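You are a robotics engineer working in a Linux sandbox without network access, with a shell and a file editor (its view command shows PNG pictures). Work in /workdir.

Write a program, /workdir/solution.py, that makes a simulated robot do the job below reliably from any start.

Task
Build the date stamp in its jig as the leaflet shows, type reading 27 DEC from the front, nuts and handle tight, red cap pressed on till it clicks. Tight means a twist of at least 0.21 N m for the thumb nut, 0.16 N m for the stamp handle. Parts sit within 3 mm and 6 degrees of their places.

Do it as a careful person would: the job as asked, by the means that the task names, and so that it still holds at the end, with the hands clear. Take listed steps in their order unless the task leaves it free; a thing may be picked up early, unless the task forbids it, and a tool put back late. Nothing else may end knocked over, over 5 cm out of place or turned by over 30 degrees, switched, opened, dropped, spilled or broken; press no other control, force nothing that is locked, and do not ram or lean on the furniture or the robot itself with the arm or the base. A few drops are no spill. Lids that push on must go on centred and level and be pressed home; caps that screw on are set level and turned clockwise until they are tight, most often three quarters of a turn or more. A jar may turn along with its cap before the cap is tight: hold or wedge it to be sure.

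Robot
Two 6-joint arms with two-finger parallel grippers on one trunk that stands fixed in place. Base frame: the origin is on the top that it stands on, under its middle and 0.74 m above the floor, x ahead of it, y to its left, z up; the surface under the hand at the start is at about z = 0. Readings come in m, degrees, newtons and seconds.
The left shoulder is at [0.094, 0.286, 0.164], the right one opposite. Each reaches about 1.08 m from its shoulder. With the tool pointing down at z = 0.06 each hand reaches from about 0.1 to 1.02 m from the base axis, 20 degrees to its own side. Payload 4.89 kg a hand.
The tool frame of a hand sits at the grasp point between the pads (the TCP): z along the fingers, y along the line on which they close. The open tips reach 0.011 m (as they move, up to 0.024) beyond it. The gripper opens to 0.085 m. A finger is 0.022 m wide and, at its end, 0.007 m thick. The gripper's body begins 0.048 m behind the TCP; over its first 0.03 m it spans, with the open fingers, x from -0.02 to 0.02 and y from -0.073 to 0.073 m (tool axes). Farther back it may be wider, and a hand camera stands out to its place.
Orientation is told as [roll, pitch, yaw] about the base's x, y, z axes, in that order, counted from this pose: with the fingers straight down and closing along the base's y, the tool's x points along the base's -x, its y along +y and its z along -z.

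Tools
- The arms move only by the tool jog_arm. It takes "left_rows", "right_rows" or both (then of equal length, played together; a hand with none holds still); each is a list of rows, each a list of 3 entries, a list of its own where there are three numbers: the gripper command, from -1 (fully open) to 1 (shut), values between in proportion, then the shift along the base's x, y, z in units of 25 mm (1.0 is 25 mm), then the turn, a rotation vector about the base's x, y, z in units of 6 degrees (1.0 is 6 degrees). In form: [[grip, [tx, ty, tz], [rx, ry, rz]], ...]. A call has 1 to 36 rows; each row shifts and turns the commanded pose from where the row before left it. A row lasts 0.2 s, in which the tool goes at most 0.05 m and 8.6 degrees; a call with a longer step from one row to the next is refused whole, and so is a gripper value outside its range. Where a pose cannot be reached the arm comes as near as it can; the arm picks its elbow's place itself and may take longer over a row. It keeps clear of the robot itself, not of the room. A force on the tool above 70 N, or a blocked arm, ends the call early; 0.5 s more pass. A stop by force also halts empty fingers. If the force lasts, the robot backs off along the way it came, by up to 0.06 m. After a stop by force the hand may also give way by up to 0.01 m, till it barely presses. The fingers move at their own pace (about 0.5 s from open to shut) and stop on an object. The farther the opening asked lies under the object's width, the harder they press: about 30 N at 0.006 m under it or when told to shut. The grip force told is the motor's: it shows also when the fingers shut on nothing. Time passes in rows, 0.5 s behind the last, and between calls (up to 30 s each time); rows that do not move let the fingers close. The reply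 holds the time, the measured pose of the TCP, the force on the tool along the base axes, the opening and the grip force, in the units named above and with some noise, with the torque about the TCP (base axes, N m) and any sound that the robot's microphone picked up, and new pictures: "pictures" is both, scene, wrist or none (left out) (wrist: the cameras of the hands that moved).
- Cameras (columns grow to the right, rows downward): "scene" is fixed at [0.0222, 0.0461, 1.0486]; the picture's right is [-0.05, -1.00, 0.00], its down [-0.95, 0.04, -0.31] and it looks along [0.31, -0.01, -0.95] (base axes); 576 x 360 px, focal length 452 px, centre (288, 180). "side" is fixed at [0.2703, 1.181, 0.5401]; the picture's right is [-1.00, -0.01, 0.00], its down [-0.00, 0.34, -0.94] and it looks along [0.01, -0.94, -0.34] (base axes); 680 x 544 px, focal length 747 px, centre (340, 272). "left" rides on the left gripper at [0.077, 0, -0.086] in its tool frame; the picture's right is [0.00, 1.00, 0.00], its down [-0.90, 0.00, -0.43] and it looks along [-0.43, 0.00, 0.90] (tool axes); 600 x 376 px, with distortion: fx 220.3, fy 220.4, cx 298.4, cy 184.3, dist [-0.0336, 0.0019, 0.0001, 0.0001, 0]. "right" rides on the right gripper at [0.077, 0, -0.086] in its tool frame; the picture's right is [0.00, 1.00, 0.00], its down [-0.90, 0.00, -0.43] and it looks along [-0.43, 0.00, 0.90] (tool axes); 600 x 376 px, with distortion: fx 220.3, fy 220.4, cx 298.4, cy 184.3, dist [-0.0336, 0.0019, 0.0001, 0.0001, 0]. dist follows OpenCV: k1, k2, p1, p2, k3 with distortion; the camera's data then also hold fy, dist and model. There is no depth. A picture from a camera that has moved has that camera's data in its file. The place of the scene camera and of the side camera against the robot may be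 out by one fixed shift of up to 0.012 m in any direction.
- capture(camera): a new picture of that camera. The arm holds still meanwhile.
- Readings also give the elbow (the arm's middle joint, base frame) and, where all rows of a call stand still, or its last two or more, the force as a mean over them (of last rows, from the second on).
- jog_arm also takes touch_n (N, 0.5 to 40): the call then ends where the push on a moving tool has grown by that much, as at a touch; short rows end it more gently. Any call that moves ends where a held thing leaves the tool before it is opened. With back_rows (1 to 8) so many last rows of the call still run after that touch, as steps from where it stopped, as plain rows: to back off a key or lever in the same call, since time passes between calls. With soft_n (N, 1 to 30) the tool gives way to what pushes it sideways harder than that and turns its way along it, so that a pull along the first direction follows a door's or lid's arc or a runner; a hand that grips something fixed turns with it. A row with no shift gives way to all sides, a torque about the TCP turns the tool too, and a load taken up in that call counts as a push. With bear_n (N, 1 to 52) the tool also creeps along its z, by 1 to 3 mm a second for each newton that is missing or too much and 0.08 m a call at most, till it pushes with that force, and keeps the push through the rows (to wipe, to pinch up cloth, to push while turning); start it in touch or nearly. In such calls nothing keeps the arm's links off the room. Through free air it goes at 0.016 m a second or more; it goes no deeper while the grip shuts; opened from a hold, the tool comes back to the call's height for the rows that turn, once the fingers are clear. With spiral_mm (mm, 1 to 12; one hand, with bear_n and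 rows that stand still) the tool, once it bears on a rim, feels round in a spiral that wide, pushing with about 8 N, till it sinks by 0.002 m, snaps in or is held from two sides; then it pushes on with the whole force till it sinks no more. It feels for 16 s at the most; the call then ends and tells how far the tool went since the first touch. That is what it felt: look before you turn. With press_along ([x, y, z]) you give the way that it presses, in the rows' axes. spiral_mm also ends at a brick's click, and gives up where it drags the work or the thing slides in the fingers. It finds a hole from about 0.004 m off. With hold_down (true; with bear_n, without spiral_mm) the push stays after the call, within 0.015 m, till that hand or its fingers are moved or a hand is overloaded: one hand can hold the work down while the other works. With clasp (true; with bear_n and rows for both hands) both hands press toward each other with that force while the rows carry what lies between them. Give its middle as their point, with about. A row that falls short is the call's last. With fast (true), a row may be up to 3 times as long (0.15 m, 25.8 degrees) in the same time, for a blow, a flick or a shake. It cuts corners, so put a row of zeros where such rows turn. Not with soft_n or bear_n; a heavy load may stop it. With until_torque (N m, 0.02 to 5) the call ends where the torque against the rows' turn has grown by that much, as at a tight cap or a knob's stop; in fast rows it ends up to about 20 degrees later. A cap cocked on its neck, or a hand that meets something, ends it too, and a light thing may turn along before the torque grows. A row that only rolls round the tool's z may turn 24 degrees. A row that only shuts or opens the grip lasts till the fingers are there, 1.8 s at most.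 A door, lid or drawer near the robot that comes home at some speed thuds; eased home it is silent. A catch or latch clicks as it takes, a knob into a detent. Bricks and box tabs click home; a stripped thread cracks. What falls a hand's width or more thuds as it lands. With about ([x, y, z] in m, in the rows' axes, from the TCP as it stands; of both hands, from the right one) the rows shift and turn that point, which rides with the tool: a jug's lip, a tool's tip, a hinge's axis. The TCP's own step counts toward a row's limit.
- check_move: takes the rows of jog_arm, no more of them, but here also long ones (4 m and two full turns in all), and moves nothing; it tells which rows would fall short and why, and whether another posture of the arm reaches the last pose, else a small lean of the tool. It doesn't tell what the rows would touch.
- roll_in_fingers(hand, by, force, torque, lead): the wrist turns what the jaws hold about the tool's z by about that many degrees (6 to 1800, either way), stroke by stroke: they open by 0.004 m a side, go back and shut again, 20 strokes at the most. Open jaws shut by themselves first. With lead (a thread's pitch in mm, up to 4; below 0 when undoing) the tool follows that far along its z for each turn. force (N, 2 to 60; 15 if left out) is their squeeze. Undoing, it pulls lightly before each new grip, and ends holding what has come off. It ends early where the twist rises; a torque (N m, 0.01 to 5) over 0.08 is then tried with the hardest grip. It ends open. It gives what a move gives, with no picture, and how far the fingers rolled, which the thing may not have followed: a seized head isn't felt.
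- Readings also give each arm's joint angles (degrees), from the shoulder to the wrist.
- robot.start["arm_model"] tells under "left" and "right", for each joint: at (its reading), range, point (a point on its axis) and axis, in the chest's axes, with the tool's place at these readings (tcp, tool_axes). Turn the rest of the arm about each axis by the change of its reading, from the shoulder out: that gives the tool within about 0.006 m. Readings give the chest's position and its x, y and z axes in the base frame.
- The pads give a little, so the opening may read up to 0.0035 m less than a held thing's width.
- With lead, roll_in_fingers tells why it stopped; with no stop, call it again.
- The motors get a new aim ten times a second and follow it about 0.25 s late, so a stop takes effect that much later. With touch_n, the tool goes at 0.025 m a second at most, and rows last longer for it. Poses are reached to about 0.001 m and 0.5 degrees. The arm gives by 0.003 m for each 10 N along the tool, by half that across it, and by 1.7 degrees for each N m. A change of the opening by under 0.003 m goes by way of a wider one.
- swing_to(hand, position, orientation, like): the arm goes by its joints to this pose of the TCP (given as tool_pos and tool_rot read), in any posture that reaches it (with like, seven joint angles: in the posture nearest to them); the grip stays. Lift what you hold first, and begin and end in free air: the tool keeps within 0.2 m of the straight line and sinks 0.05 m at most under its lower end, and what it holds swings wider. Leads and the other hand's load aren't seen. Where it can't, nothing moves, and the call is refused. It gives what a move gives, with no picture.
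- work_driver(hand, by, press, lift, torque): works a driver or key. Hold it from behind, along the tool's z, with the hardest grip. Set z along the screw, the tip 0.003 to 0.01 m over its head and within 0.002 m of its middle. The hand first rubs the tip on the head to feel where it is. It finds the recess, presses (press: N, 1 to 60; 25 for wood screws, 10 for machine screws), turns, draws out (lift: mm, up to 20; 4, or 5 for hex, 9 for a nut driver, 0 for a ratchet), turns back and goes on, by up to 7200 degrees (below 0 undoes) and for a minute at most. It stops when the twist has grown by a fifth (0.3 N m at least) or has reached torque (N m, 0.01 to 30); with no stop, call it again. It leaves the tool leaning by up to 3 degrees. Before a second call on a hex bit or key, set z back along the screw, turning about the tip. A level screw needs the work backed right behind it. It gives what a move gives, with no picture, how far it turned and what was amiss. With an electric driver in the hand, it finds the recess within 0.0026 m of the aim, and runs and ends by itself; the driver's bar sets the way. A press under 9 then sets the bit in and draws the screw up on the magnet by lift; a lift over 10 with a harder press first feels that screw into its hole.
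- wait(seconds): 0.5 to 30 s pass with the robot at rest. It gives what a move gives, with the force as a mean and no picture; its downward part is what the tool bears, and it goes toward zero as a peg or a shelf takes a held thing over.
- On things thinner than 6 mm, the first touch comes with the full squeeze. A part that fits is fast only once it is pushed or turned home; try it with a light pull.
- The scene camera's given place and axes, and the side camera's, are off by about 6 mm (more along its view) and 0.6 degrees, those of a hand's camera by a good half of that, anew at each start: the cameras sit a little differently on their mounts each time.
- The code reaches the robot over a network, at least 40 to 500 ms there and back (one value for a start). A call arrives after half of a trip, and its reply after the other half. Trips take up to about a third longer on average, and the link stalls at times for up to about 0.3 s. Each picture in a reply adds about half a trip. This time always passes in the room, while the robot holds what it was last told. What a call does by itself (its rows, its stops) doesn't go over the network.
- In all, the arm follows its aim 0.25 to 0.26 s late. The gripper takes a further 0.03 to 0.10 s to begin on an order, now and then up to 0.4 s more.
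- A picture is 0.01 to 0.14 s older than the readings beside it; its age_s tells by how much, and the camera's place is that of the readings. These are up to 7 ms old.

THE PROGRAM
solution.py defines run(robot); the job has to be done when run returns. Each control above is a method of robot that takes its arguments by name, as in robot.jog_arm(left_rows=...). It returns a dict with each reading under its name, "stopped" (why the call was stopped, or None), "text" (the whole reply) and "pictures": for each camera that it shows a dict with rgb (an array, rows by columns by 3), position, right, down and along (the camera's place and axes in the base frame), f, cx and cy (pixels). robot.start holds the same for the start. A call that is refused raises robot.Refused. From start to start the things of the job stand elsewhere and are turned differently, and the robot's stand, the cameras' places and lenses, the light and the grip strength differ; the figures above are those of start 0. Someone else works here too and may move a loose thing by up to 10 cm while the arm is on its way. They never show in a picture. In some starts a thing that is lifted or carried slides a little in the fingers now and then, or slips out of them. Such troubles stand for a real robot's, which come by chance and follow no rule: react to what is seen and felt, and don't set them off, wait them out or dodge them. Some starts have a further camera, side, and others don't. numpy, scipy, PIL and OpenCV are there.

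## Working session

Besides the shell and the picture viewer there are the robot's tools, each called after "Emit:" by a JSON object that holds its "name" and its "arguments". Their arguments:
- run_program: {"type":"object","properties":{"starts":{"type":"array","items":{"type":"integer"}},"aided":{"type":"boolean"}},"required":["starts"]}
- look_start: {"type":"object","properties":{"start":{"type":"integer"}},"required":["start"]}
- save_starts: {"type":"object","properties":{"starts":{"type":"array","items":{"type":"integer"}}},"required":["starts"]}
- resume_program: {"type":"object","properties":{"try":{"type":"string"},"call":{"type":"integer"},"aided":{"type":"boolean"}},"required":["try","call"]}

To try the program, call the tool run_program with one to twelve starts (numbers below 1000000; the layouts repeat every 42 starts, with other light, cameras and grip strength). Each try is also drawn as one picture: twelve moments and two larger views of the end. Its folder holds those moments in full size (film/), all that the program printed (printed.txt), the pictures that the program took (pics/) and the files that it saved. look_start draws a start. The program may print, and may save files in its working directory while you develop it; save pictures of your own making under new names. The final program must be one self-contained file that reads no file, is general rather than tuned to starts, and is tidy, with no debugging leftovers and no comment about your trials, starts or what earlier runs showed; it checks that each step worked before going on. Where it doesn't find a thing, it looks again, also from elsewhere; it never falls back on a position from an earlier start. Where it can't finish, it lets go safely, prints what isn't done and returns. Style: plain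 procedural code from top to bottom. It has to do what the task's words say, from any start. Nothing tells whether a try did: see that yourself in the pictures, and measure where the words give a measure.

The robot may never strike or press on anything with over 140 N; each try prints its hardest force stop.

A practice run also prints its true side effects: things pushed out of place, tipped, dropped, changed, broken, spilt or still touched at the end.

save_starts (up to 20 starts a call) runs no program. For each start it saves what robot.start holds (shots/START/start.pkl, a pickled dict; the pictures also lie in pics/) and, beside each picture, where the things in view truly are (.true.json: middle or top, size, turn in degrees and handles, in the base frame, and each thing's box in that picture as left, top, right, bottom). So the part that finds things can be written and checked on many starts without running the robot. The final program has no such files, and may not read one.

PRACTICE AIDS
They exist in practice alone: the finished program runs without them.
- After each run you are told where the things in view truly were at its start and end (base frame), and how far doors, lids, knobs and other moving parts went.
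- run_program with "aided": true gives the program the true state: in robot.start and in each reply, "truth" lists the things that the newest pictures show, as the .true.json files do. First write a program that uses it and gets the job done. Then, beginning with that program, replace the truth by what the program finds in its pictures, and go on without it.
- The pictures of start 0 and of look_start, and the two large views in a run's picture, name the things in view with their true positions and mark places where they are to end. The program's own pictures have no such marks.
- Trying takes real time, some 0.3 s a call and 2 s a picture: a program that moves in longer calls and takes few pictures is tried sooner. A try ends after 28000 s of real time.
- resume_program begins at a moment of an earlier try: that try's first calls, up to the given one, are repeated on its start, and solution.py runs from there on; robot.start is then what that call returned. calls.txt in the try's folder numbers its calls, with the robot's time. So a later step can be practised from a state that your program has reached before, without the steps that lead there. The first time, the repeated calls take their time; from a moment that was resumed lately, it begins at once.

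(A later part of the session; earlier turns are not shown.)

```bash
cd /workdir; cat src/p4_views.py src/p5_fit.py
```

```text
# ---------------------------------------------------------------------------
# Pictures from the hands' cameras.
# ---------------------------------------------------------------------------

def view_of(job, hand, picture):
    """A picture with its camera's data, and the mask of what the fingers leave free."""
    view = {"hand": hand, "rgb": picture["rgb"], "mount": job["mount"],
            "told": pose_from_axes(1000 * np.array(picture["position"]), picture["down"], picture["along"]),
            "focal": np.array([picture["f"], picture["fy"]]), "centre": np.array([picture["cx"], picture["cy"]]),
            "warp": picture["dist"][:2], "tool": tool(job, hand), "width": jaw_width(job, hand)}
    covered = np.zeros(view["rgb"].shape[:2], np.uint8)
    for low, high in finger_boxes(view["width"]):
        points = carry(view["tool"], skin(low, high, 12))
        ahead = carry(inverse(camera(view)), points)
        spots = project(view, points[np.linalg.norm(ahead[:, :2], axis=1) < 2.4 * ahead[:, 2]])
        cv2.fillConvexPoly(covered, cv2.convexHull(np.round(spots).astype(np.int32)), 1)
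    covered[[0, -1]] = covered[:, [0, -1]] = 1
    view["free"] = cv2.dilate(covered, np.ones((7, 7), np.uint8)) == 0
    return view


def take_view(job, hand):
    return view_of(job, hand, job["robot"].capture(camera=hand)["pictures"][hand])


def camera(view):
    return view["told"] @ view["mount"][view["hand"]]


def project(view, points):
    """Where points fall in a picture; those far off to the side or behind fall outside it."""
    C = camera(view)
    local = (np.asarray(points) - C[:3, 3]) @ C[:3, :3]
    rays = local[..., :2] / np.maximum(local[..., 2:], 1e-3)
    square = np.minimum((rays ** 2).sum(-1, keepdims=True), 4.0)
    return np.clip(rays * (1 + view["warp"][0] * square + view["warp"][1] * square ** 2), -9, 9) * view["focal"] \
        + view["centre"]


def sample(image, spots):
    """The picture's values at any array of spots; zero outside."""
    flat = np.asarray(spots, np.float32).reshape(-1, 2)
    padded = np.zeros((-(-len(flat) // 512) * 512 or 512, 2), np.float32)
    padded[:len(flat)] = flat
    values = cv2.remap(image, padded.reshape(-1, 512, 2), None, cv2.INTER_LINEAR)
    return values.reshape(len(padded), -1)[:len(flat)].reshape(np.shape(spots)[:-1] + image.shape[2:])


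def in_view(view, spots):
    return sample(view["free"].view(np.uint8), spots) > 0


# Colours as log(red / green) and log(green / blue) against the table's, and how far each may stray.
COLOURS = {"table": (0.0, 0.0, 0.03, 0.03), "steel": (0.035, -0.04, 0.026, 0.032), "paper": (0.068, 0.03, 0.036, 0.036),
           "cream": (0.12, 0.16, 0.075, 0.085), "wood": (0.31, 0.36, 0.08, 0.12), "brass": (0.31, 1.0, 0.15, 0.42),
           "brown": (0.44, 0.35, 0.085, 0.16), "red": (1.1, 0.1, 0.45, 0.25), "blue": (-0.27, -0.28, 0.13, 0.11),
           "green": (-0.6, 0.27, 0.28, 0.16)}
COLOUR_OF = {"block": "cream", "plate": "steel", "nut": "brass", "handle": "brown", "cap": "red", "jig": "blue",
             "frame": "steel", "case": "wood", "board": "wood", "leaflet": "paper"}


def tints(rgb):
    logs = np.log(rgb + 2.0)
    return logs[..., :2] - logs[..., 1:]


def commonest_colour(pixels, near):
    """The colour of those pixels whose tint gathers round the given one."""
    for spread in (0.06, 0.03):
        alike = pixels[np.abs(tints(pixels) - tints(near)).max(1) < spread]
        if len(alike) > len(pixels) / 10:
            near = np.median(alike, 0)
    return near


def balance(job, view):
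    """Adds the picture's colours as they compare with the table's."""
    soft = cv2.GaussianBlur(view["rgb"].astype(np.float32), (0, 0), 0.7)
    spots = project(view, table_grid(job, 0, 12)).reshape(-1, 2)
    pixels = sample(soft, spots[in_view(view, spots)])
    if view["hand"] not in job["grey"]:
        job["grey"][view["hand"]] = commonest_colour(pixels, np.median(pixels, 0))
    grey = commonest_colour(pixels, job["grey"][view["hand"]])
    view["tint"] = tints(soft) - tints(grey)
    red, green, blue = np.moveaxis(soft * (100 / job["grey"][view["hand"]]), 2, 0)
    view["tone"] = np.dstack([(red + green + blue) / 3, 1.5 * (red - green), 1.5 * (green - blue)])
    return view


def likeness(tint, colour):
    """From 0 to 1, how well tints agree with a colour."""
    a, b, stray_a, stray_b = COLOURS[colour]
    return 1 / (1 + (((tint[..., 0] - a) / stray_a) ** 2 + ((tint[..., 1] - b) / stray_b) ** 2) ** 2)


def table_grid(job, z, step):
    """Points over the table at the height z: rows along x, columns along y."""
    table = job["table"]
    x = np.arange(40, min(table["back"], 900), step)
    y = np.arange(max(table["right"], -900), min(table["left"], 900), step)
    return np.stack(np.meshgrid(x, y, [z], indexing="ij"), -1)[:, :, 0].astype(np.float32)


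def votes(views, points, colours, blur=1.0):
    """For each colour, the share of the views that show it at the points."""
    sums, count = np.zeros(points.shape[:-1] + (len(colours),), np.float32), np.full(points.shape[:-1], 0.3)
    for view in views:
        spots = project(view, points)
        seen = in_view(view, spots)
        count += seen
        for k, colour in enumerate(colours):
            sums[..., k] += seen * sample(cv2.GaussianBlur(likeness(view["tint"], colour), (0, 0), blur), spots)
    return np.moveaxis(sums / count[..., None], -1, 0)


# ---------------------------------------------------------------------------
# Fitting a shape's edges to pictures.
# ---------------------------------------------------------------------------

def in_the_way(view, things, place, radius):
    """Those things that may hide something of that radius at a place."""
    eye = camera(view)[:3, 3]
    return [item for item in things if item["shape"]["pieces"]
            and distance_to_link(middle_of(item)[None], eye, place) < item["shape"]["radius"] + radius]


def seen_edges(view, form, T, screens):
    """A shape's edge points that a view shows: their places, their spots in the picture, the way across
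    each edge there (outward, on the outline), their lengths in pixels, and which are on the outline."""
    eye = camera(view)[:3, 3]
    local_eye = carry(inverse(T), eye)
    rays = unit(local_eye - form["points"])
    facing1, facing2 = (rays * form["face1"]).sum(1), (rays * form["face2"]).sum(1)
    outline = facing1 * facing2 < 0
    index = np.flatnonzero(np.where(form["smooth"], outline, np.maximum(facing1, facing2) > 0.08))
    index = index[~hidden(form["pieces"], form["points"][index], local_eye)]
    for item in screens:
        into = inverse(item["pose"])
        points = carry(into @ T, form["points"][index])
        index = index[~hidden(item["shape"]["pieces"], points, carry(into, eye), 1.2)]
    offsets = np.stack([0 * form["along"], form["along"] / 2, (form["face1"] + form["face2"]) / 2])[:, index]
    places = carry(T, form["points"][index] + offsets)
    spots, further, outer = project(view, places)
    across = unit(further - spots)[:, ::-1] * (1, -1)
    across *= np.where((across * (outer - spots)).sum(1, keepdims=True) < 0, -1, 1)
    keep = in_view(view, spots)
    length = 2 * np.linalg.norm(further - spots, axis=1)
    return places[0][keep], spots[keep], across[keep], length[keep], outline[index][keep]


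def tone_and_colour(view, colour):
    if view.get("colour") != colour:
        view["colour"], view["layers"] = colour, np.dstack([view["tone"], likeness(view["tint"], colour)])
    return view["layers"]


def support(view, colour, spots, across, outline, span):
    """From 0 to about 1, how well the picture bears out an edge at each spot."""
    outer, inner = (sample(tone_and_colour(view, colour), spots + side * span * across) for side in (1, -1))
    contrast = np.sqrt(((outer[..., :3] - inner[..., :3]) ** 2).sum(-1))
    contrast /= contrast + 12
    return np.where(outline, 0.7 * contrast + 0.45 * inner[..., 3] - 0.2 * outer[..., 3], contrast)


def judge(views, item, things):
    """The evidence for a thing at its pose, and the mean support that its edges find."""
    total = length = 0.0
    for view in views:
        screens = in_the_way(view, things, middle_of(item), item["shape"]["radius"])
        _, spots, across, lengths, outline = seen_edges(view, item["shape"], item["pose"], screens)
        total += lengths @ support(view, COLOUR_OF[item["kind"]], spots, across, outline, 1.3)
        length += lengths.sum()
    return total - 0.4 * length, total / (length + 5)


def edge_misses(view, item, things, reach):
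    """Looks across each seen edge for the real one. Gives the edge's places, how far off the real one is
    (pixels), how that changes as the place moves, and how sure it is."""
    screens = in_the_way(view, things, middle_of(item), item["shape"]["radius"])
    places, spots, across, lengths, outline = seen_edges(view, item["shape"], item["pose"], screens)
    steps = np.arange(-reach - 1, reach + 1.01, 0.25)
    profile = sample(tone_and_colour(view, COLOUR_OF[item["kind"]]), spots[:, None] + across[:, None] * steps[:, None])
    change = profile[:, 6:] - profile[:, :-6]
    strength, steps = np.linalg.norm(change[..., :3], axis=2), steps[3:-3]
    peak = (strength[:, 1:-1] >= strength[:, :-2]) & (strength[:, 1:-1] > strength[:, 2:])
    coloured_within = (profile[:, :-6, 3] + 0.6) * np.where(change[..., 3] > 0.25, 0.5, 1)
    merit = peak * np.sqrt(strength[:, 1:-1]) * np.exp(-(steps[1:-1] / reach) ** 2)
    merit *= np.where(outline[:, None], coloured_within[:, 1:-1], 1)
    best, row = merit.argmax(1) + 1, np.arange(len(spots))
    before, at, after = (strength[row, best + k] for k in (-1, 0, 1))
    misses = steps[best] + 0.25 * np.clip((before - after) / (2 * (before - 2 * at + after) - 1e-6), -1, 1)
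    slopes = ((project(view, places + 0.1 * np.eye(3)[:, None]) - spots) * across).sum(2).T / 0.1
    weights = np.clip((at - 3) / 15, 0, 1) * (merit.max(1) > 0) * np.sqrt(lengths)
    return places, misses, slopes, weights


def levers(places, slopes, centre):
    """How the misses change with a shift (mm) and a turn (degrees) about a centre."""
    return np.hstack([slopes, np.radians(np.cross(places - centre, slopes))])


def robust_step(J, misses, weights, reach, stiffness, pull):
    """The least-squares step that heeds stray edges little; springs of some stiffness pull toward a guess."""
    step = np.zeros(J.shape[1])
    for _ in range(6):
        w = weights / (1 + ((misses - J @ step) / (0.3 * reach)) ** 2)
        step = np.linalg.solve(J.T @ (J * w[:, None]) + stiffness, J.T @ (w * misses) + stiffness @ pull)
    return step


def nudged(T, step, centre):
    return pose(centre + step[:3], step[3:]) @ shifted(T, -centre)


LOOSE = np.diag([0.01, 0.01, 0.01, 0.004, 0.004, 0.004])
LEVEL = np.diag([0.01, 0.01, 0.01, 1e6, 1e6, 0.004])
STANDING = np.diag([0.01, 0.01, 1e6, 1e6, 1e6, 0.004])


def refine(views, item, things, stiffness=LOOSE, reaches=(4, 3, 2, 1.5, 1.5)):
    """The thing, moved to where its edges meet those in the pictures."""
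    guess, item = item, dict(item)
    for reach in reaches:
        found = [edge_misses(view, item, things, reach) for view in views]
        places, misses, slopes, weights = (np.concatenate(column) for column in zip(*found))
        centre = middle_of(item)
        pull = np.concatenate([middle_of(guess) - centre, turn_between(item["pose"], guess["pose"])])
        step = robust_step(levers(places, slopes, centre), misses, weights, reach, stiffness, pull)
        item["pose"] = nudged(item["pose"], step, centre)
    item["evidence"], item["support"] = judge(views, item, things)
    return item


def scan(views, kind, things, place, turns, spans, count=2):
    """The most promising poses for a thing with its middle near a place, turned in one of the given ways."""
    form = SHAPES[kind]
    shifts = np.stack(np.meshgrid(*[np.linspace(-s, s, 2 * int(np.ceil(s / 2.6)) + 1) for s in spans]), -1).reshape(-1, 3)
    looks = [(view, project(view, place + shifts) - project(view, place),
              in_the_way(view, things, place, form["radius"]),
              np.clip(1.6 * view["focal"][0] / np.linalg.norm(camera(view)[:3, 3] - place), 1.3, 2.5)) for view in views]
    found = []
    for turn in turns:
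        T = shifted(turn, place - carry(turn, form["middle"]))
        sunk = np.maximum(0, -2 - shifts[:, 2] - carry(T, form["corners"])[:, 2].min())
        evidence = -10 * len(views) * sunk
        for view, slides, screens, span in looks:
            _, spots, across, lengths, outline = (a[::2] for a in seen_edges(view, form, T, screens))
            evidence += (support(view, COLOUR_OF[kind], spots + slides[:, None], across, outline, span) - 0.4) @ lengths
        found.append((evidence.max(), shifted(T, shifts[evidence.argmax()])))
    return [thing(kind, T) for _, T in sorted(found, key=lambda pair: -pair[0])[:count]]


def tipped(tilts, spins=(0,)):
    """Turns that spin a thing about its own axis and tip it over by each tilt, toward so many headings."""
    return [pose(turn=UP * yaw) @ pose(turn=(tilt, 0, 0)) @ pose(turn=UP * spin)
            for tilt, count in tilts for yaw in np.arange(count) * 360 / count for spin in spins]


# The ways in which each part may lie, the likelier ones first.
WAYS_TO_LIE = {
    "block": [tipped([(0, 1)], range(0, 180, 12)),
              tipped([(90, 24)], (0, 90)) + tipped([(180, 1)], range(0, 180, 15)),
              tipped([(25, 6), (50, 10), (70, 12), (115, 12), (150, 6)], (0, 45, 90, 135))],
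    "nut": [tipped([(0, 1), (20, 6), (48, 10)]), tipped([(70, 12), (92, 12), (125, 10), (160, 6), (180, 1)])],
    "cap": [tipped([(0, 1), (22, 6), (50, 10)]), tipped([(90, 16), (130, 10), (158, 6), (180, 1)])],
    "handle": [tipped([(0, 1), (12, 8)]), tipped([(30, 12), (55, 20), (82, 30), (98, 30), (125, 20), (180, 1)])],
}


def above_flat_ground(item, things):
    """How high a part is over its ground; None where the ground is uneven and might prop it up."""
    corners = carry(item["pose"], item["shape"]["corners"])
    rim = corners + 2 * unit((corners - middle_of(item)) * (1, 1, 0))
    rim[:, 2] = corners[:, 2].min() + 6
    heights = gaps(things, rim) - 6
    return heights.mean() if np.ptp(heights) < 1.5 and abs(heights.mean()) < 4.5 else None


def levelled(views, item, things):
    """The part set square to the table, if it must be so or if the pictures allow it as well as its tilt."""
    axes = item["pose"][:3, :3].T if item["kind"] == "block" else item["pose"][:3, 2:3].T
    axis = max(np.vstack([axes, -axes]), key=lambda a: a[2])
    tilt = angle(axis, UP)
    if tilt > (3 if item["kind"] == "plate" else 30):
        return item
    square = nudged(item["pose"], np.concatenate([np.zeros(3), unit(np.cross(axis, UP)) * tilt]), middle_of(item))
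    level = refine(views, dict(item, pose=square), things, LEVEL, (3, 2, 1.5))
    height = above_flat_ground(level, things)
    if height is not None:
        return refine(views, dict(level, pose=shifted(level["pose"], -height * UP)), things, STANDING, (2, 1.5))
    return level if level["evidence"] > 0.95 * item["evidence"] else item


def locate(views, kind, things, place, ways, spans=(5, 5, 5), enough=0.62):
    """The best fit for a part near a place. Less likely ways to lie are tried while the fit is not good enough."""
    best = None
    for turns in ways:
        for guess in scan(views, kind, things, place, turns, spans):
            item = refine(views, guess, things)
            if best is None or item["evidence"] > best["evidence"]:
                best = item
        if best["support"] > enough:
            break
    return levelled(views, best, things)


def calibrate(job, views):
    """Finds how the cameras sit on the hands, together with the places of what stands still on the table."""
    standing = [item for item in job["things"] if item["kind"] in ("jig", "frame", "case", "board")]
    hands = list(SIDES)
    mount_spring = np.diag([0.06, 0.06, 0.06, 6.0, 6.0, 6.0])
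    stiffness = block_diag(*[mount_spring] * len(hands), *[STANDING] * len(standing))
    for reach in (7, 5, 4, 3, 2, 1.5, 1.5):
        rows, all_misses, all_weights = [], [], []
        for view in views:
            C, first = camera(view), 6 * hands.index(view["hand"])
            for k, item in enumerate(standing, len(hands)):
                places, misses, slopes, weights = edge_misses(view, item, others(job, item), reach)
                J = np.zeros((len(misses), len(stiffness)))
                J[:, 6 * k:6 * k + 6] = levers(places, slopes, middle_of(item))
                J[:, first:first + 6] = -levers(places, slopes, C[:3, 3]) @ block_diag(C[:3, :3], C[:3, :3])
                rows.append(J)
                all_misses.append(misses)
                all_weights.append(weights)
        pull = np.zeros((len(stiffness) // 6, 6))
        pull[:len(hands)] = [[*-job["mount"][hand][:3, 3], *turn_between(job["mount"][hand], np.eye(4))] for hand in hands]
        steps = robust_step(np.vstack(rows), np.concatenate(all_misses), np.concatenate(all_weights), reach,
                            stiffness, pull.ravel()).reshape(-1, 6)
        for hand, step in zip(hands, steps):
            job["mount"][hand] = job["mount"][hand] @ pose(step[:3], step[3:])
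        for item, step in zip(standing, steps[len(hands):]):
            item["pose"] = nudged(item["pose"], step, middle_of(item))
    return np.median(np.abs(np.concatenate(all_misses)))
```

```bash
cd /workdir; cat src/p5b_signs.py src/p6_survey.py; cat dev.py data.py gather.py t1.py
```

```text
# ---------------------------------------------------------------------------
# Reading the sign on a type block.
# ---------------------------------------------------------------------------

# The signs as strokes of a pen, in mm from the middle of the block's top.
SIGNS = {
    "1": [[(-4.3, 4.3), (0.1, 6.8), (0.1, -6.5)], [(-4.5, -6.6), (4.6, -6.6)]],
    "2": [[(-4, 4), (-2.6, 6.1), (0, 6.8), (2.6, 6), (3.6, 3.6), (2.4, 1), (-2, -3), (-4, -6.5), (4.4, -6.5)]],
    "5": [[(3.8, 6.5), (-3.2, 6.5), (-3.8, 0.6), (0.6, 1.6), (3.2, 0.4), (4.2, -2.4), (3.2, -5.4), (0, -6.7),
           (-2.8, -6), (-4.2, -4.4)]],
    "7": [[(-4.3, 6.4), (4.2, 6.4), (1.2, 1.4), (-0.6, -2.6), (-1.4, -6.6)]],
    "C": [[(5.4, 3.8), (3.4, 6), (0, 6.7), (-3.2, 5.8), (-5.4, 3), (-5.8, 0), (-5.4, -3), (-3.2, -5.8), (0, -6.7),
           (3.4, -6), (5.6, -3.6)]],
    "D": [[(-5.2, -6.5), (-5.2, 6.5), (0.6, 6.5), (3.8, 5), (5.6, 2), (5.6, -2), (3.8, -5), (0.6, -6.5), (-5.2, -6.5)]],
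    "E": [[(5.4, 6.5), (-4.8, 6.5), (-4.8, -6.5), (5.6, -6.5)], [(-4.8, 0.1), (4.6, 0.1)]],
    "N": [[(-5.2, -6.6), (-5.2, 6.6), (5.2, -6.6), (5.2, 6.6)]],
}
# The faces that bear the sign: the sign's middle, its right and its up, and its size.
SIGN_FACES = [((0, 0, 40), (1, 0, 0), (0, 1, 0), 1.0), ((0, -12, 29.9), (1, 0, 0), (0, 0, 1), 0.97),
              ((0, 12, 29.5), (-1, 0, 0), (0, 0, 1), 0.57)]
HALF_TURN = pose(turn=(0, 0, 180))


@lru_cache
def drawn_sign(sign, size, blur):
    """The sign, dark on light, on 16 x 17 mm at two pixels a mm."""
    canvas = np.full((240, 240), 255, np.uint8)
    strokes = [np.round(119.5 + 10 * size * np.array(stroke) * (1, -1)).astype(np.int32) for stroke in SIGNS[sign]]
    cv2.polylines(canvas, strokes, False, 0, int(24 * size))
    soft = cv2.GaussianBlur(canvas.astype(np.float32), (0, 0), 10 * blur)
    return cv2.resize(soft, (48, 48), interpolation=cv2.INTER_AREA)[7:41, 8:40]


def sign_matches(views, T, things):
    """How well each sign matches what the pictures show on a block at the pose T."""
    across, up = np.meshgrid(np.arange(-8.75, 8.8, 0.5), np.arange(9.25, -9.3, -0.5))
    matches, total = np.zeros(len(SIGNS)), 0.0
    for view in views:
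        eye = camera(view)[:3, 3]
        for middle, right, top, size in SIGN_FACES:
            points = carry(T, middle + across[..., None] * right + up[..., None] * top)
            corners, centre = points[::9, ::7].reshape(-1, 3), carry(T, middle)
            facing = unit(eye - centre) @ T[:3, :3] @ np.cross(right, top)
            if facing < 0.25 or not in_view(view, project(view, corners)).all():
                continue
            if any(hidden(item["shape"]["pieces"], carry(inverse(item["pose"]), corners),
                          carry(inverse(item["pose"]), eye), 1.2).mean() > 0.15
                   for item in in_the_way(view, things, centre, 12)):
                continue
            grain = np.linalg.norm(eye - centre) / view["focal"][0] / np.sqrt(facing)
            face = sample(view["tone"], project(view, points))[..., 0].copy()
            weight = (size / grain) ** 2
            total += weight
            matches += [weight * cv2.matchTemplate(face, drawn_sign(sign, size, round(4 * grain) / 5 + 0.1),
                                                   cv2.TM_CCOEFF_NORMED).max() for sign in SIGNS]
    return matches / (total + 0.1)


def read_sign(views, item, things):
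    """The block with its sign, and with its front toward its -y. The lead is that over the next best reading."""
    poses = [item["pose"], item["pose"] @ HALF_TURN]
    matches = np.array([sign_matches(views, T, things) for T in poses])
    way, which = np.unravel_index(matches.argmax(), matches.shape)
    return dict(item, pose=poses[way], sign=list(SIGNS)[which], match=matches.max(),
                lead=matches.max() - np.sort(matches.ravel())[-2], matches=dict(zip(SIGNS, matches.max(0))))


# ---------------------------------------------------------------------------
# Finding everything on the table.
# ---------------------------------------------------------------------------

def best_oblong(image, step, wide, deep, yaws):
    """Where a map best shows an oblong with nothing round it: the match, the cell and the yaw."""
    half = int((np.hypot(wide, deep) / 2 + 16) / step)
    cells = np.stack(np.meshgrid(*[np.arange(-half, half + 1) * step] * 2, indexing="ij"), -1)
    best = (-np.inf, None, None)
    for yaw in yaws:
        outside = np.maximum(np.abs(cells @ heading(yaw)[:2]) - wide / 2, np.abs(cells @ heading(yaw + 90)[:2]) - deep / 2)
        inner, border = np.clip(0.5 - outside / step, 0, 1) * (outside > -22), (outside > step / 2) & (outside < 14)
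        match = cv2.filter2D(image, -1, (inner / inner.sum() - 0.8 * border / border.sum()).astype(np.float32))
        if match.max() > best[0]:
            best = (match.max(), np.unravel_index(match.argmax(), match.shape), yaw)
    return best


def find_table(job, views):
    """The table's side edges; the right one runs along a wall."""
    grid = table_grid(job, 0, 4)
    grid = grid[(grid[:, 0, 0] > 90) & (grid[:, 0, 0] < 400)]
    share = np.percentile(votes(views, grid, ["table"])[0], 85, axis=0) > 0.5
    runs = ndimage.label(ndimage.binary_closing(share, np.ones(15)))[0]
    span = grid[0, runs == np.bincount(runs[runs > 0]).argmax(), 1]
    job["table"].update(right=float(span.min()), left=float(span.max()))


def find_fixture(job, views, kind, wide, deep, height):
    grid = table_grid(job, height, 3)
    image = votes(views, grid, [COLOUR_OF[kind]] + ["cream"] * (kind == "case")).sum(0).astype(np.float32)
    image *= gaps(job["things"], grid.reshape(-1, 3) * (1, 1, 0) + 5 * UP).reshape(image.shape) > 4
    if kind == "leaflet":
        image = cv2.morphologyEx(image, cv2.MORPH_CLOSE, np.ones((5, 5)))
        image *= 1 - np.roll(image, int(deep / 3), 0)
    match, cell, yaw = best_oblong(image, 3, wide, deep, np.arange(-135, -44, 2.0))
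    T = pose(grid[cell] * (1, 1, 0), UP * yaw)
    if kind == "leaflet":
        T = T @ pose((0, (193 - deep) / 2, 0))
    return [refine(views, thing(kind, T), [], STANDING, (3, 2, 1.5))] if match > 0.25 else []


def find_shirt(job, views):
    """The cloth, as the cloud of the points that all views show green."""
    grid = np.stack([table_grid(job, z, 8) for z in range(4, 165, 10)])
    blobs = ndimage.label(votes(views, grid, ["green"], 1.5)[0] > 0.72)[0]
    if not blobs.any():
        return []
    cloud = grid[blobs == np.bincount(blobs[blobs > 0]).argmax()]
    middle = cloud.mean(0)
    return [thing("shirt", np.eye(4), {"pieces": [], "cloud": cKDTree(cloud), "middle": middle,
                                       "radius": np.linalg.norm(cloud - middle, axis=1).max()})]


def find_surroundings(job, views):
    """The table, the jig with its frame, and what else stays where it is. Tells whether the jig was found."""
    find_table(job, views)
    job["things"] = []
    for kind, wide, deep, height in (("jig", 240, 84, 28), ("board", 230, 120, 8), ("case", 160, 110, 26),
                                     ("leaflet", 420, 18, 0)):
        job["things"] += find_fixture(job, views, kind, wide, deep, height)
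    for leaflet in all_of(job, "leaflet"):
        job["table"]["back"] = carry(leaflet["pose"], leaflet["shape"]["corners"])[:, 0].max() + 10
    job["things"] += [thing("frame", jig["pose"]) for jig in all_of(job, "jig")] + find_shirt(job, views)
    return bool(all_of(job, "jig"))


def best_views(views, place, count=5):
    """The views that show a place from nearest."""
    showing = [view for view in views if in_view(view, project(view, place + ring(12, 0, 4))).all()]
    return sorted(showing, key=lambda view: np.linalg.norm(camera(view)[:3, 3] - place))[:count]


def open_ground(job, grid):
    """Which points are clear of the robot's feet and of the leaflet, whose pictures show the parts too."""
    clear = np.hypot(grid[..., 0], grid[..., 1]) > 60
    for shoulder in job["shoulder"].values():
        clear &= np.linalg.norm(grid[..., :2] - shoulder[:2], axis=-1) > 80
    for leaflet in all_of(job, "leaflet"):
        clear &= distance_to(leaflet["shape"], leaflet["pose"], grid.reshape(-1, 3)).reshape(clear.shape) > 8
    return clear


def colour_peaks(job, views, kind, heights, near=None):
    """Places where the views agree on a part's colour, the clearest first."""
    grid = np.stack([table_grid(job, z, 4) for z in heights])
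    if near is not None:
        grid = grid[:, np.abs(grid[0, :, 0, 0] - near[0]) < 130][:, :, np.abs(grid[0, 0, :, 1] - near[1]) < 130]
    vote = ndimage.gaussian_filter(votes(views, grid, [COLOUR_OF[kind]])[0], (0.6, 1.5, 1.5), mode="nearest")
    peaks = (vote == ndimage.maximum_filter(vote, (len(heights), 7, 7))) & (vote > 0.2)
    places = grid[peaks][np.argsort(-vote[peaks])].astype(float)
    return places[open_ground(job, places)]


def find_plate(job, views, things):
    """The best fit for the plate among the long strips of steel."""
    guesses = []
    for height in (8, 16, 26, 38):
        grid = table_grid(job, height, 3)
        clear = open_ground(job, grid)
        for frame in all_of(job, "frame"):
            clear &= (np.abs(carry(inverse(frame["pose"]), grid)[..., :2]) > (100, 30)).any(-1)
        image = (votes(views, grid, ["steel"])[0] * clear).astype(np.float32)
        match, cell, yaw = best_oblong(image, 3, 190, 26, np.arange(0, 180, 4.0))
        guesses.append((match, grid[cell] + 2.5 * UP, yaw))
    fits = []
    for _, place, yaw in sorted(guesses, key=lambda guess: -guess[0])[:2]:
        turns = [pose(turn=UP * (yaw + more)) @ pose(turn=(0, pitch, 0))
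                 for more in (-2, 0, 2) for pitch in range(-16, 17, 4)]
        fits.append(locate(best_views(views, place, 6) or views, "plate", things, place, [turns], (5, 5, 7)))
    return max(fits, key=lambda item: item["evidence"])


def overlaps(item, things):
    """Whether a part would lie within another."""
    core = carry(item["pose"], [piece["corners"].mean(0) for piece in item["shape"]["pieces"]])
    return any(distance_to(other["shape"], other["pose"], core).min() < 1.5 for other in things
               if other["kind"] in PARTS)


HEIGHTS = {"handle": range(12, 85, 8), "cap": range(6, 50, 6), "nut": range(8, 70, 6), "block": range(10, 72, 6)}
LEAST_SUPPORT = 0.5


def find_parts(job, views, kind, count, things, near=None):
    """Up to so many parts of a kind, other than those among the known things."""
    if kind == "plate":
        return [item for item in [find_plate(job, views, things)] if item["support"] > LEAST_SUPPORT]
    found = []
    for place in colour_peaks(job, views, kind, HEIGHTS[kind], near)[:count + 10]:
        known = things + found
        showing = best_views(views, place)
        if len(showing) < 2 or gaps([item for item in known if item["kind"] in PARTS], place[None])[0] < 3:
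            continue
        spans = (6, 6, 14) if kind == "handle" else (5, 5, 10) if kind == "block" else (5, 5, 5)
        item = locate(showing, kind, known, place - UP * (spans[2] - 5), WAYS_TO_LIE[kind][:2], spans)
        if item["support"] > LEAST_SUPPORT and not overlaps(item, known):
            found.append(item)
        if sum(item["support"] > 0.6 for item in found) == count:
            break
    return sorted(found, key=lambda item: -item["support"])[:count]
# loads the source parts into one namespace for offline work
import sys; sys.path.insert(0,"/workdir")
import glob as _g
for _f in sorted(_g.glob('/workdir/src/p*.py')): exec(compile(open(_f).read(),_f,'exec'))
import pickle, time
from mont import mont
exec(open('/workdir/dev.py').read())
import types, glob
from tr import things as _things
def tool_from_pic(pic):
    C=pose_from_axes(1000*np.array(pic['position']),pic['down'],pic['along'])
    M=pose_from_axes((77,0,-86),(-0.9026,0,-0.4305),(-0.4305,0,0.9026)); return C@inverse(M)
def fake_job(s):
    st=pickle.load(open(f'/workdir/shots/{s%42}/start.pkl','rb')); st={k:v for k,v in st.items() if k!='pictures'}
    return new_job(types.SimpleNamespace(start=st))
def mkview(job,hand,pic,width):
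    pic=dict(pic)
    if pic['rgb'].ndim<3: pic['rgb']=cv2.imdecode(pic['rgb'],1)
    T=tool_from_pic(pic); job['reading']=dict(job['reading'])
    job['reading'].update({hand+'_tool_pos':T[:3,3]/1000,hand+'_tool_rot':Rotation.from_matrix((T@DOWN)[:3,:3]).as_euler('xyz',degrees=True),hand+'_gripper_width':width/1000})
    return view_of(job,hand,pic)
def survey_data(s):
    job=fake_job(s); f=sorted(glob.glob(f'/workdir/runs/*_start{s}/survey.pkl'))
    if f:
        out,truth=pickle.load(open(f[-1],'rb')); V=[mkview(job,o['hand'],o['pic'],o['width']) for o in out]
    else:
        S=pickle.load(open(f'/workdir/runs/012_start{s}/shots.pkl','rb')); truth=_things(s)
        V=[mkview(job,o['cam'],o['pic'],85) for o in S if o['tag']=='survey']
    return job,V,truth
ALL=[0,2,5,28,32,33,37,8,27,29,34,35,38]
def kind_of(n):
    for k in ('block','plate','nut','cap','handle','jig','frame','case','board','leaflet','shirt'):
        if k in n: return k
def prep(s):
    job,V,truth=survey_data(s); job['table']=dict(left=500,right=-560,back=500)
    V=[balance(job,v) for v in (V[1:]+V[:1] if len(V)>8 else V)]; job['table']=dict(left=900,right=-900,back=900)
    return job,V,truth
def true_mid(t): return np.array(t['centre'])*1000
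def cmp(item,truth):
    c=[t for t in truth if kind_of(t['name'])==item['kind']]
    if not c: return None,None
    t=min(c,key=lambda t:np.linalg.norm(true_mid(t)-middle_of(item))); return t,middle_of(item)-true_mid(t)
def draw(view,items,place,w=45,k=4,things=()):
    u,v=np.round(project(view,place)); c=cv2.getRectSubPix(view['rgb'],(2*w,2*w),(float(u)-.5,float(v)-.5)); c=cv2.resize(np.clip(c*1.3,0,255).astype(np.uint8),None,fx=k,fy=k,interpolation=cv2.INTER_CUBIC)
    for it in items:
        for x,y in seen_edges(view,it['shape'],it['pose'],[t for t in things if t is not it and t['shape']['pieces']])[1]: cv2.circle(c,(int(round((x-u+w+.5)*k-.5)),int(round((y-v+w+.5)*k-.5))),1,(255,0,255),-1)
    return c
import os
def prep2(s):
    job,V,truth=prep(s); f=f'/workdir/v/prep{s}.pkl'
    if os.path.exists(f):
        th,m,job['table']=pickle.load(open(f,'rb')); job['things']=[dict(t,shape=SHAPES.get(t['kind'],t['shape'])) for t in th]; job['mount'].update(m)
    else:
        find_surroundings(job,V); calibrate(job,V); pickle.dump((job['things'],job['mount'],job['table']),open(f,'wb'))
    return job,V,truth
NAME={'one':'1','two':'2','five':'5','seven':'7','c':'C','d':'D','e':'E','n':'N'}
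exec(open('/workdir/dev.py').read())
SURVEY=[((390,400,330),0),((340,400,262),25),((340,210,262),25),((330,20,262),25),((370,130,295),0),((435,260,315),25)]
def run(robot):
    job=new_job(robot); out=[]; truth={}
    clear_the_view(job)
    for hand,s in SIDES.items():
        for (x,y,z),pitch in SURVEY:
            ok=travel(job,hand,tool_at((x,s*y,z),0,pitch))
            if not ok: print('no way',hand,x,y,z)
            r=robot.capture(camera=hand); pic=r['pictures'][hand]
            pic['rgb']=cv2.imencode('.png',pic['rgb'])[1]
            out.append(dict(hand=hand,pic=pic,width=jaw_width(job,hand)))
            for t in r['truth']['things'] if isinstance(r['truth'],dict) else r['truth']: truth[(t['name'],tuple(t['centre']))]=t
    pickle.dump((out,list(truth.values())),open('survey.pkl','wb'))
exec(open('/workdir/data.py').read())
for s in [int(a) for a in sys.argv[1:]] or ALL:
    job,V,truth=prep2(s); o='%d %s'%(s,[it['kind'][0] for it in job['things']])
    for kind,n in (('handle',1),('cap',1),('nut',2),('plate',1),('block',8)):
        t0=time.time(); F=find_parts(job,V,kind,n,job['things']); job['things']+=F; o+=' %s(%d/%d %.1fs)'%(kind,len(F),n,time.time()-t0)
        for it in F:
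            t,e=cmp(it,truth); tl=angle(it['pose'][:3,2],UP)
            if kind=='block':
                r=read_sign(best_views(V,middle_of(it)),it,others(job,it)); o+=' %s%s:%.1f/%.1f'%(r['sign'],'' if NAME[t['name'].split()[-1]]==r['sign'] else '!',r['match'],r['lead'])
            o+=' %.2f'%it['support']+('?' if t is None else '' if np.linalg.norm(e)<5 and abs(tl-t.get('tilt',0))<5 else '[%s %.0f/%.0f]'%(e.round(),tl,t.get('tilt',0)))
    print(o)
```

View /workdir/start0/pics/000_scene.png

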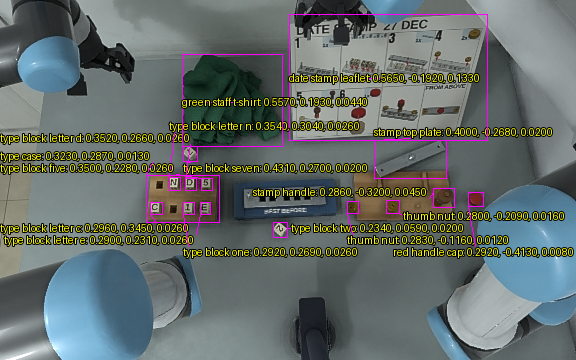

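```bash
cd /workdir; ls runs; ls v | head -80; cat mont.py tr.py; cat exp4.py | head -120
```

```text
004_start0
005_start0
006_start0
007_start0
008_start26
009_start26
010_start26
011_start26
012_start27
012_start29
012_start34
012_start35
012_start38
012_start8
013_start0
013_start1
014_start0
014_start2
014_start20
014_start28
014_start32
014_start33
014_start37
014_start5
a.png
b.png
c.png
cam0.pkl
glyphs.pkl
m0.png
m1.png
m2.png
m3.png
prep0.pkl
prep2.pkl
prep27.pkl
prep28.pkl
prep29.pkl
prep32.pkl
prep33.pkl
prep34.pkl
prep35.pkl
prep37.pkl
prep38.pkl
prep5.pkl
prep8.pkl
s0.png
t2.pkl
import sys,pickle,glob,numpy as np,cv2
def mont(ims,cols,name,scale=1.0):
    ims=[cv2.resize(i,None,fx=scale,fy=scale,interpolation=cv2.INTER_CUBIC if scale>1 else cv2.INTER_AREA) if scale!=1 else i for i in ims]
    Hh=max(i.shape[0] for i in ims); W=max(i.shape[1] for i in ims)
    rows=(len(ims)+cols-1)//cols
    out=np.zeros((rows*Hh,cols*W,3),np.uint8)
    for k,i in enumerate(ims):
        if i.ndim==2: i=np.dstack([i]*3)
        out[k//cols*Hh:k//cols*Hh+i.shape[0],k%cols*W:k%cols*W+i.shape[1]]=i
    cv2.imwrite('/workdir/v/'+name,out[:,:,::-1])
def load(run):
    return pickle.load(open(sorted(glob.glob(f'/workdir/runs/{run}*/shots.pkl'))[0],'rb'))
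def proj(pic,P):
    P=np.atleast_2d(P)-pic['position']
    z=P@pic['along']; x=P@pic['right']/z; y=P@pic['down']/z
    if 'dist' in pic:
        r2=x*x+y*y; k=1+pic['dist'][0]*r2+pic['dist'][1]*r2*r2; x=x*k;y=y*k
    return np.stack([pic['f']*x+pic['cx'],pic.get('fy',pic['f'])*y+pic['cy']],1)
def crop(pic,P,w=50,h=50,k=4,gain=1.3):
    u,v=proj(pic,P)[0]
    c=cv2.getRectSubPix(pic['rgb'],(2*w,2*h),(float(round(u))-.5,float(round(v))-.5))
    c=np.clip(c*gain,0,255).astype(np.uint8)
    return cv2.resize(c[::-1,::-1],None,fx=k,fy=k,interpolation=cv2.INTER_CUBIC)
import json,glob
def things(s):
    out={}
    for f in sorted(glob.glob(f'/workdir/shots/{s}/pics/*.true.json')):
        for t in json.load(open(f))['things']:
            out[(t['name'],tuple(t['centre']))]=t
    return list(out.values())
import sys, os, time
sys.path.insert(0,'/workdir')
import lib, numpy as np
from lib import Z, rpy, R0
from exp1 import G, truth
from exp2 import fine
from exp3 import short
def run(robot):
    t0=time.time()
    h=lib.H(robot); J=np.array([0.3605,0.0445]); hd='right'
    def roll(**k):
        t=time.time(); h.last=robot.roll_in_fingers(hand=hd,**k); h.P('roll %s'%k,hd); print('    ',short(h.last),h.last['right_joint angles'][-1],'real',round(time.time()-t)); h.cmd[hd]=h.pose(hd); h.grip[hd]=G(h.last[hd+'_gripper_width']*1000)
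    c=[0.33,-0.265]; x=0
    h.go(hd,[c[0],c[1],0.16],[0,0,90],grip=G(55))
    h.go(hd,[c[0],c[1],0.008+0.045+0.023],[0,0,90],still=2); h.g(hd,1); h.P('grip',hd); gp,gr=h.pose(hd); off=gr.inv().apply(np.array([c[0],c[1],0.008])-gp); off[1]=0
    h.go(hd,[c[0],c[1],0.17],[0,0,90]); h.snap(hd)
    tgt=np.array([J[0],J[1]-x/1000,0.062])-rpy([0,0,180]).apply(off); print('seat at',tgt)
    h.go(hd,[tgt[0],tgt[1],0.17],[0,0,180]); aim=fine(h,hd,tgt+[0,0,0.018],[0,0,180]); h.snap(hd)
    h.go(hd,aim+[0,0,-0.02],[0,0,180],step=0.002,still=0,touch_n=4); h.P('on',hd); print('   left',np.round((h.pose(hd)[0]-tgt)*1000,1))
    for k in range(12):
        t=time.time()
        h.jog(hd,[[1,[0,0,-0.04/15],[0,0,-4]]]*12,until_torque=0.08); h.P('stroke')
        if h.last['stopped']: break
        h.jog(hd,[[G(44),Z,Z]]*2+[[G(44),Z,[0,0,4]]]*12+[[1,Z,Z]]*3)
    roll(by=360,lead=1.0,torque=0.22)
    h.go(hd,h.cmd[hd][0]+[0,0,0.06],h.cmd[hd][1],grip=G(50)); h.go(hd,[0.33,-0.1,0.19],[0,0,0]); h.snap(hd)
    c=[0.33,-0.323]
    h.go(hd,[c[0],c[1],0.16],[0,0,0],grip=G(50))
    h.go(hd,[c[0],c[1],0.008+0.002+0.0233],[0,0,0],still=2); h.g(hd,1); h.P('grip',hd); gp,gr=h.pose(hd); off=gr.inv().apply(np.array([c[0],c[1],0.008])-gp); off[1]=0
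    h.go(hd,[c[0],c[1],0.18],[0,0,0]); h.snap(hd)
    tgt=np.array([J[0],J[1],0.062+0.066])-off; print('seat at',tgt)
    h.go(hd,[tgt[0],tgt[1],0.18],[0,0,0]); aim=fine(h,hd,tgt+[0,0,0.012],[0,0,0]); h.snap(hd)
    h.go(hd,aim+[0,0,-0.02],[0,0,0],step=0.001,still=0,touch_n=4); h.P('on',hd); print('   left',np.round((h.pose(hd)[0]-tgt)*1000,1),short(h.last))
    for i in range(14):
        h.jog(hd,[[1,[0,0,-0.04],Z],[1,Z,Z],[1,Z,Z]]); h.P('press'); print('   ',round((h.pose(hd)[0]-tgt)[2]*1000,1),short(h.last)[1:],[k for k in h.last if not k.startswith(('left','right','chest'))])
        if h.last['right_contact_force'][2]>35: break
    h.snap(hd); h.g(hd,G(50)); h.cmd[hd]=h.pose(hd)
    h.go(hd,[tgt[0],tgt[1],0.2],[0,0,0]); h.snap(hd); h.go(hd,[0.33,-0.08,0.16],[0,0,-90]); h.snap(hd)
    h.save(); print('real',time.time()-t0)
```

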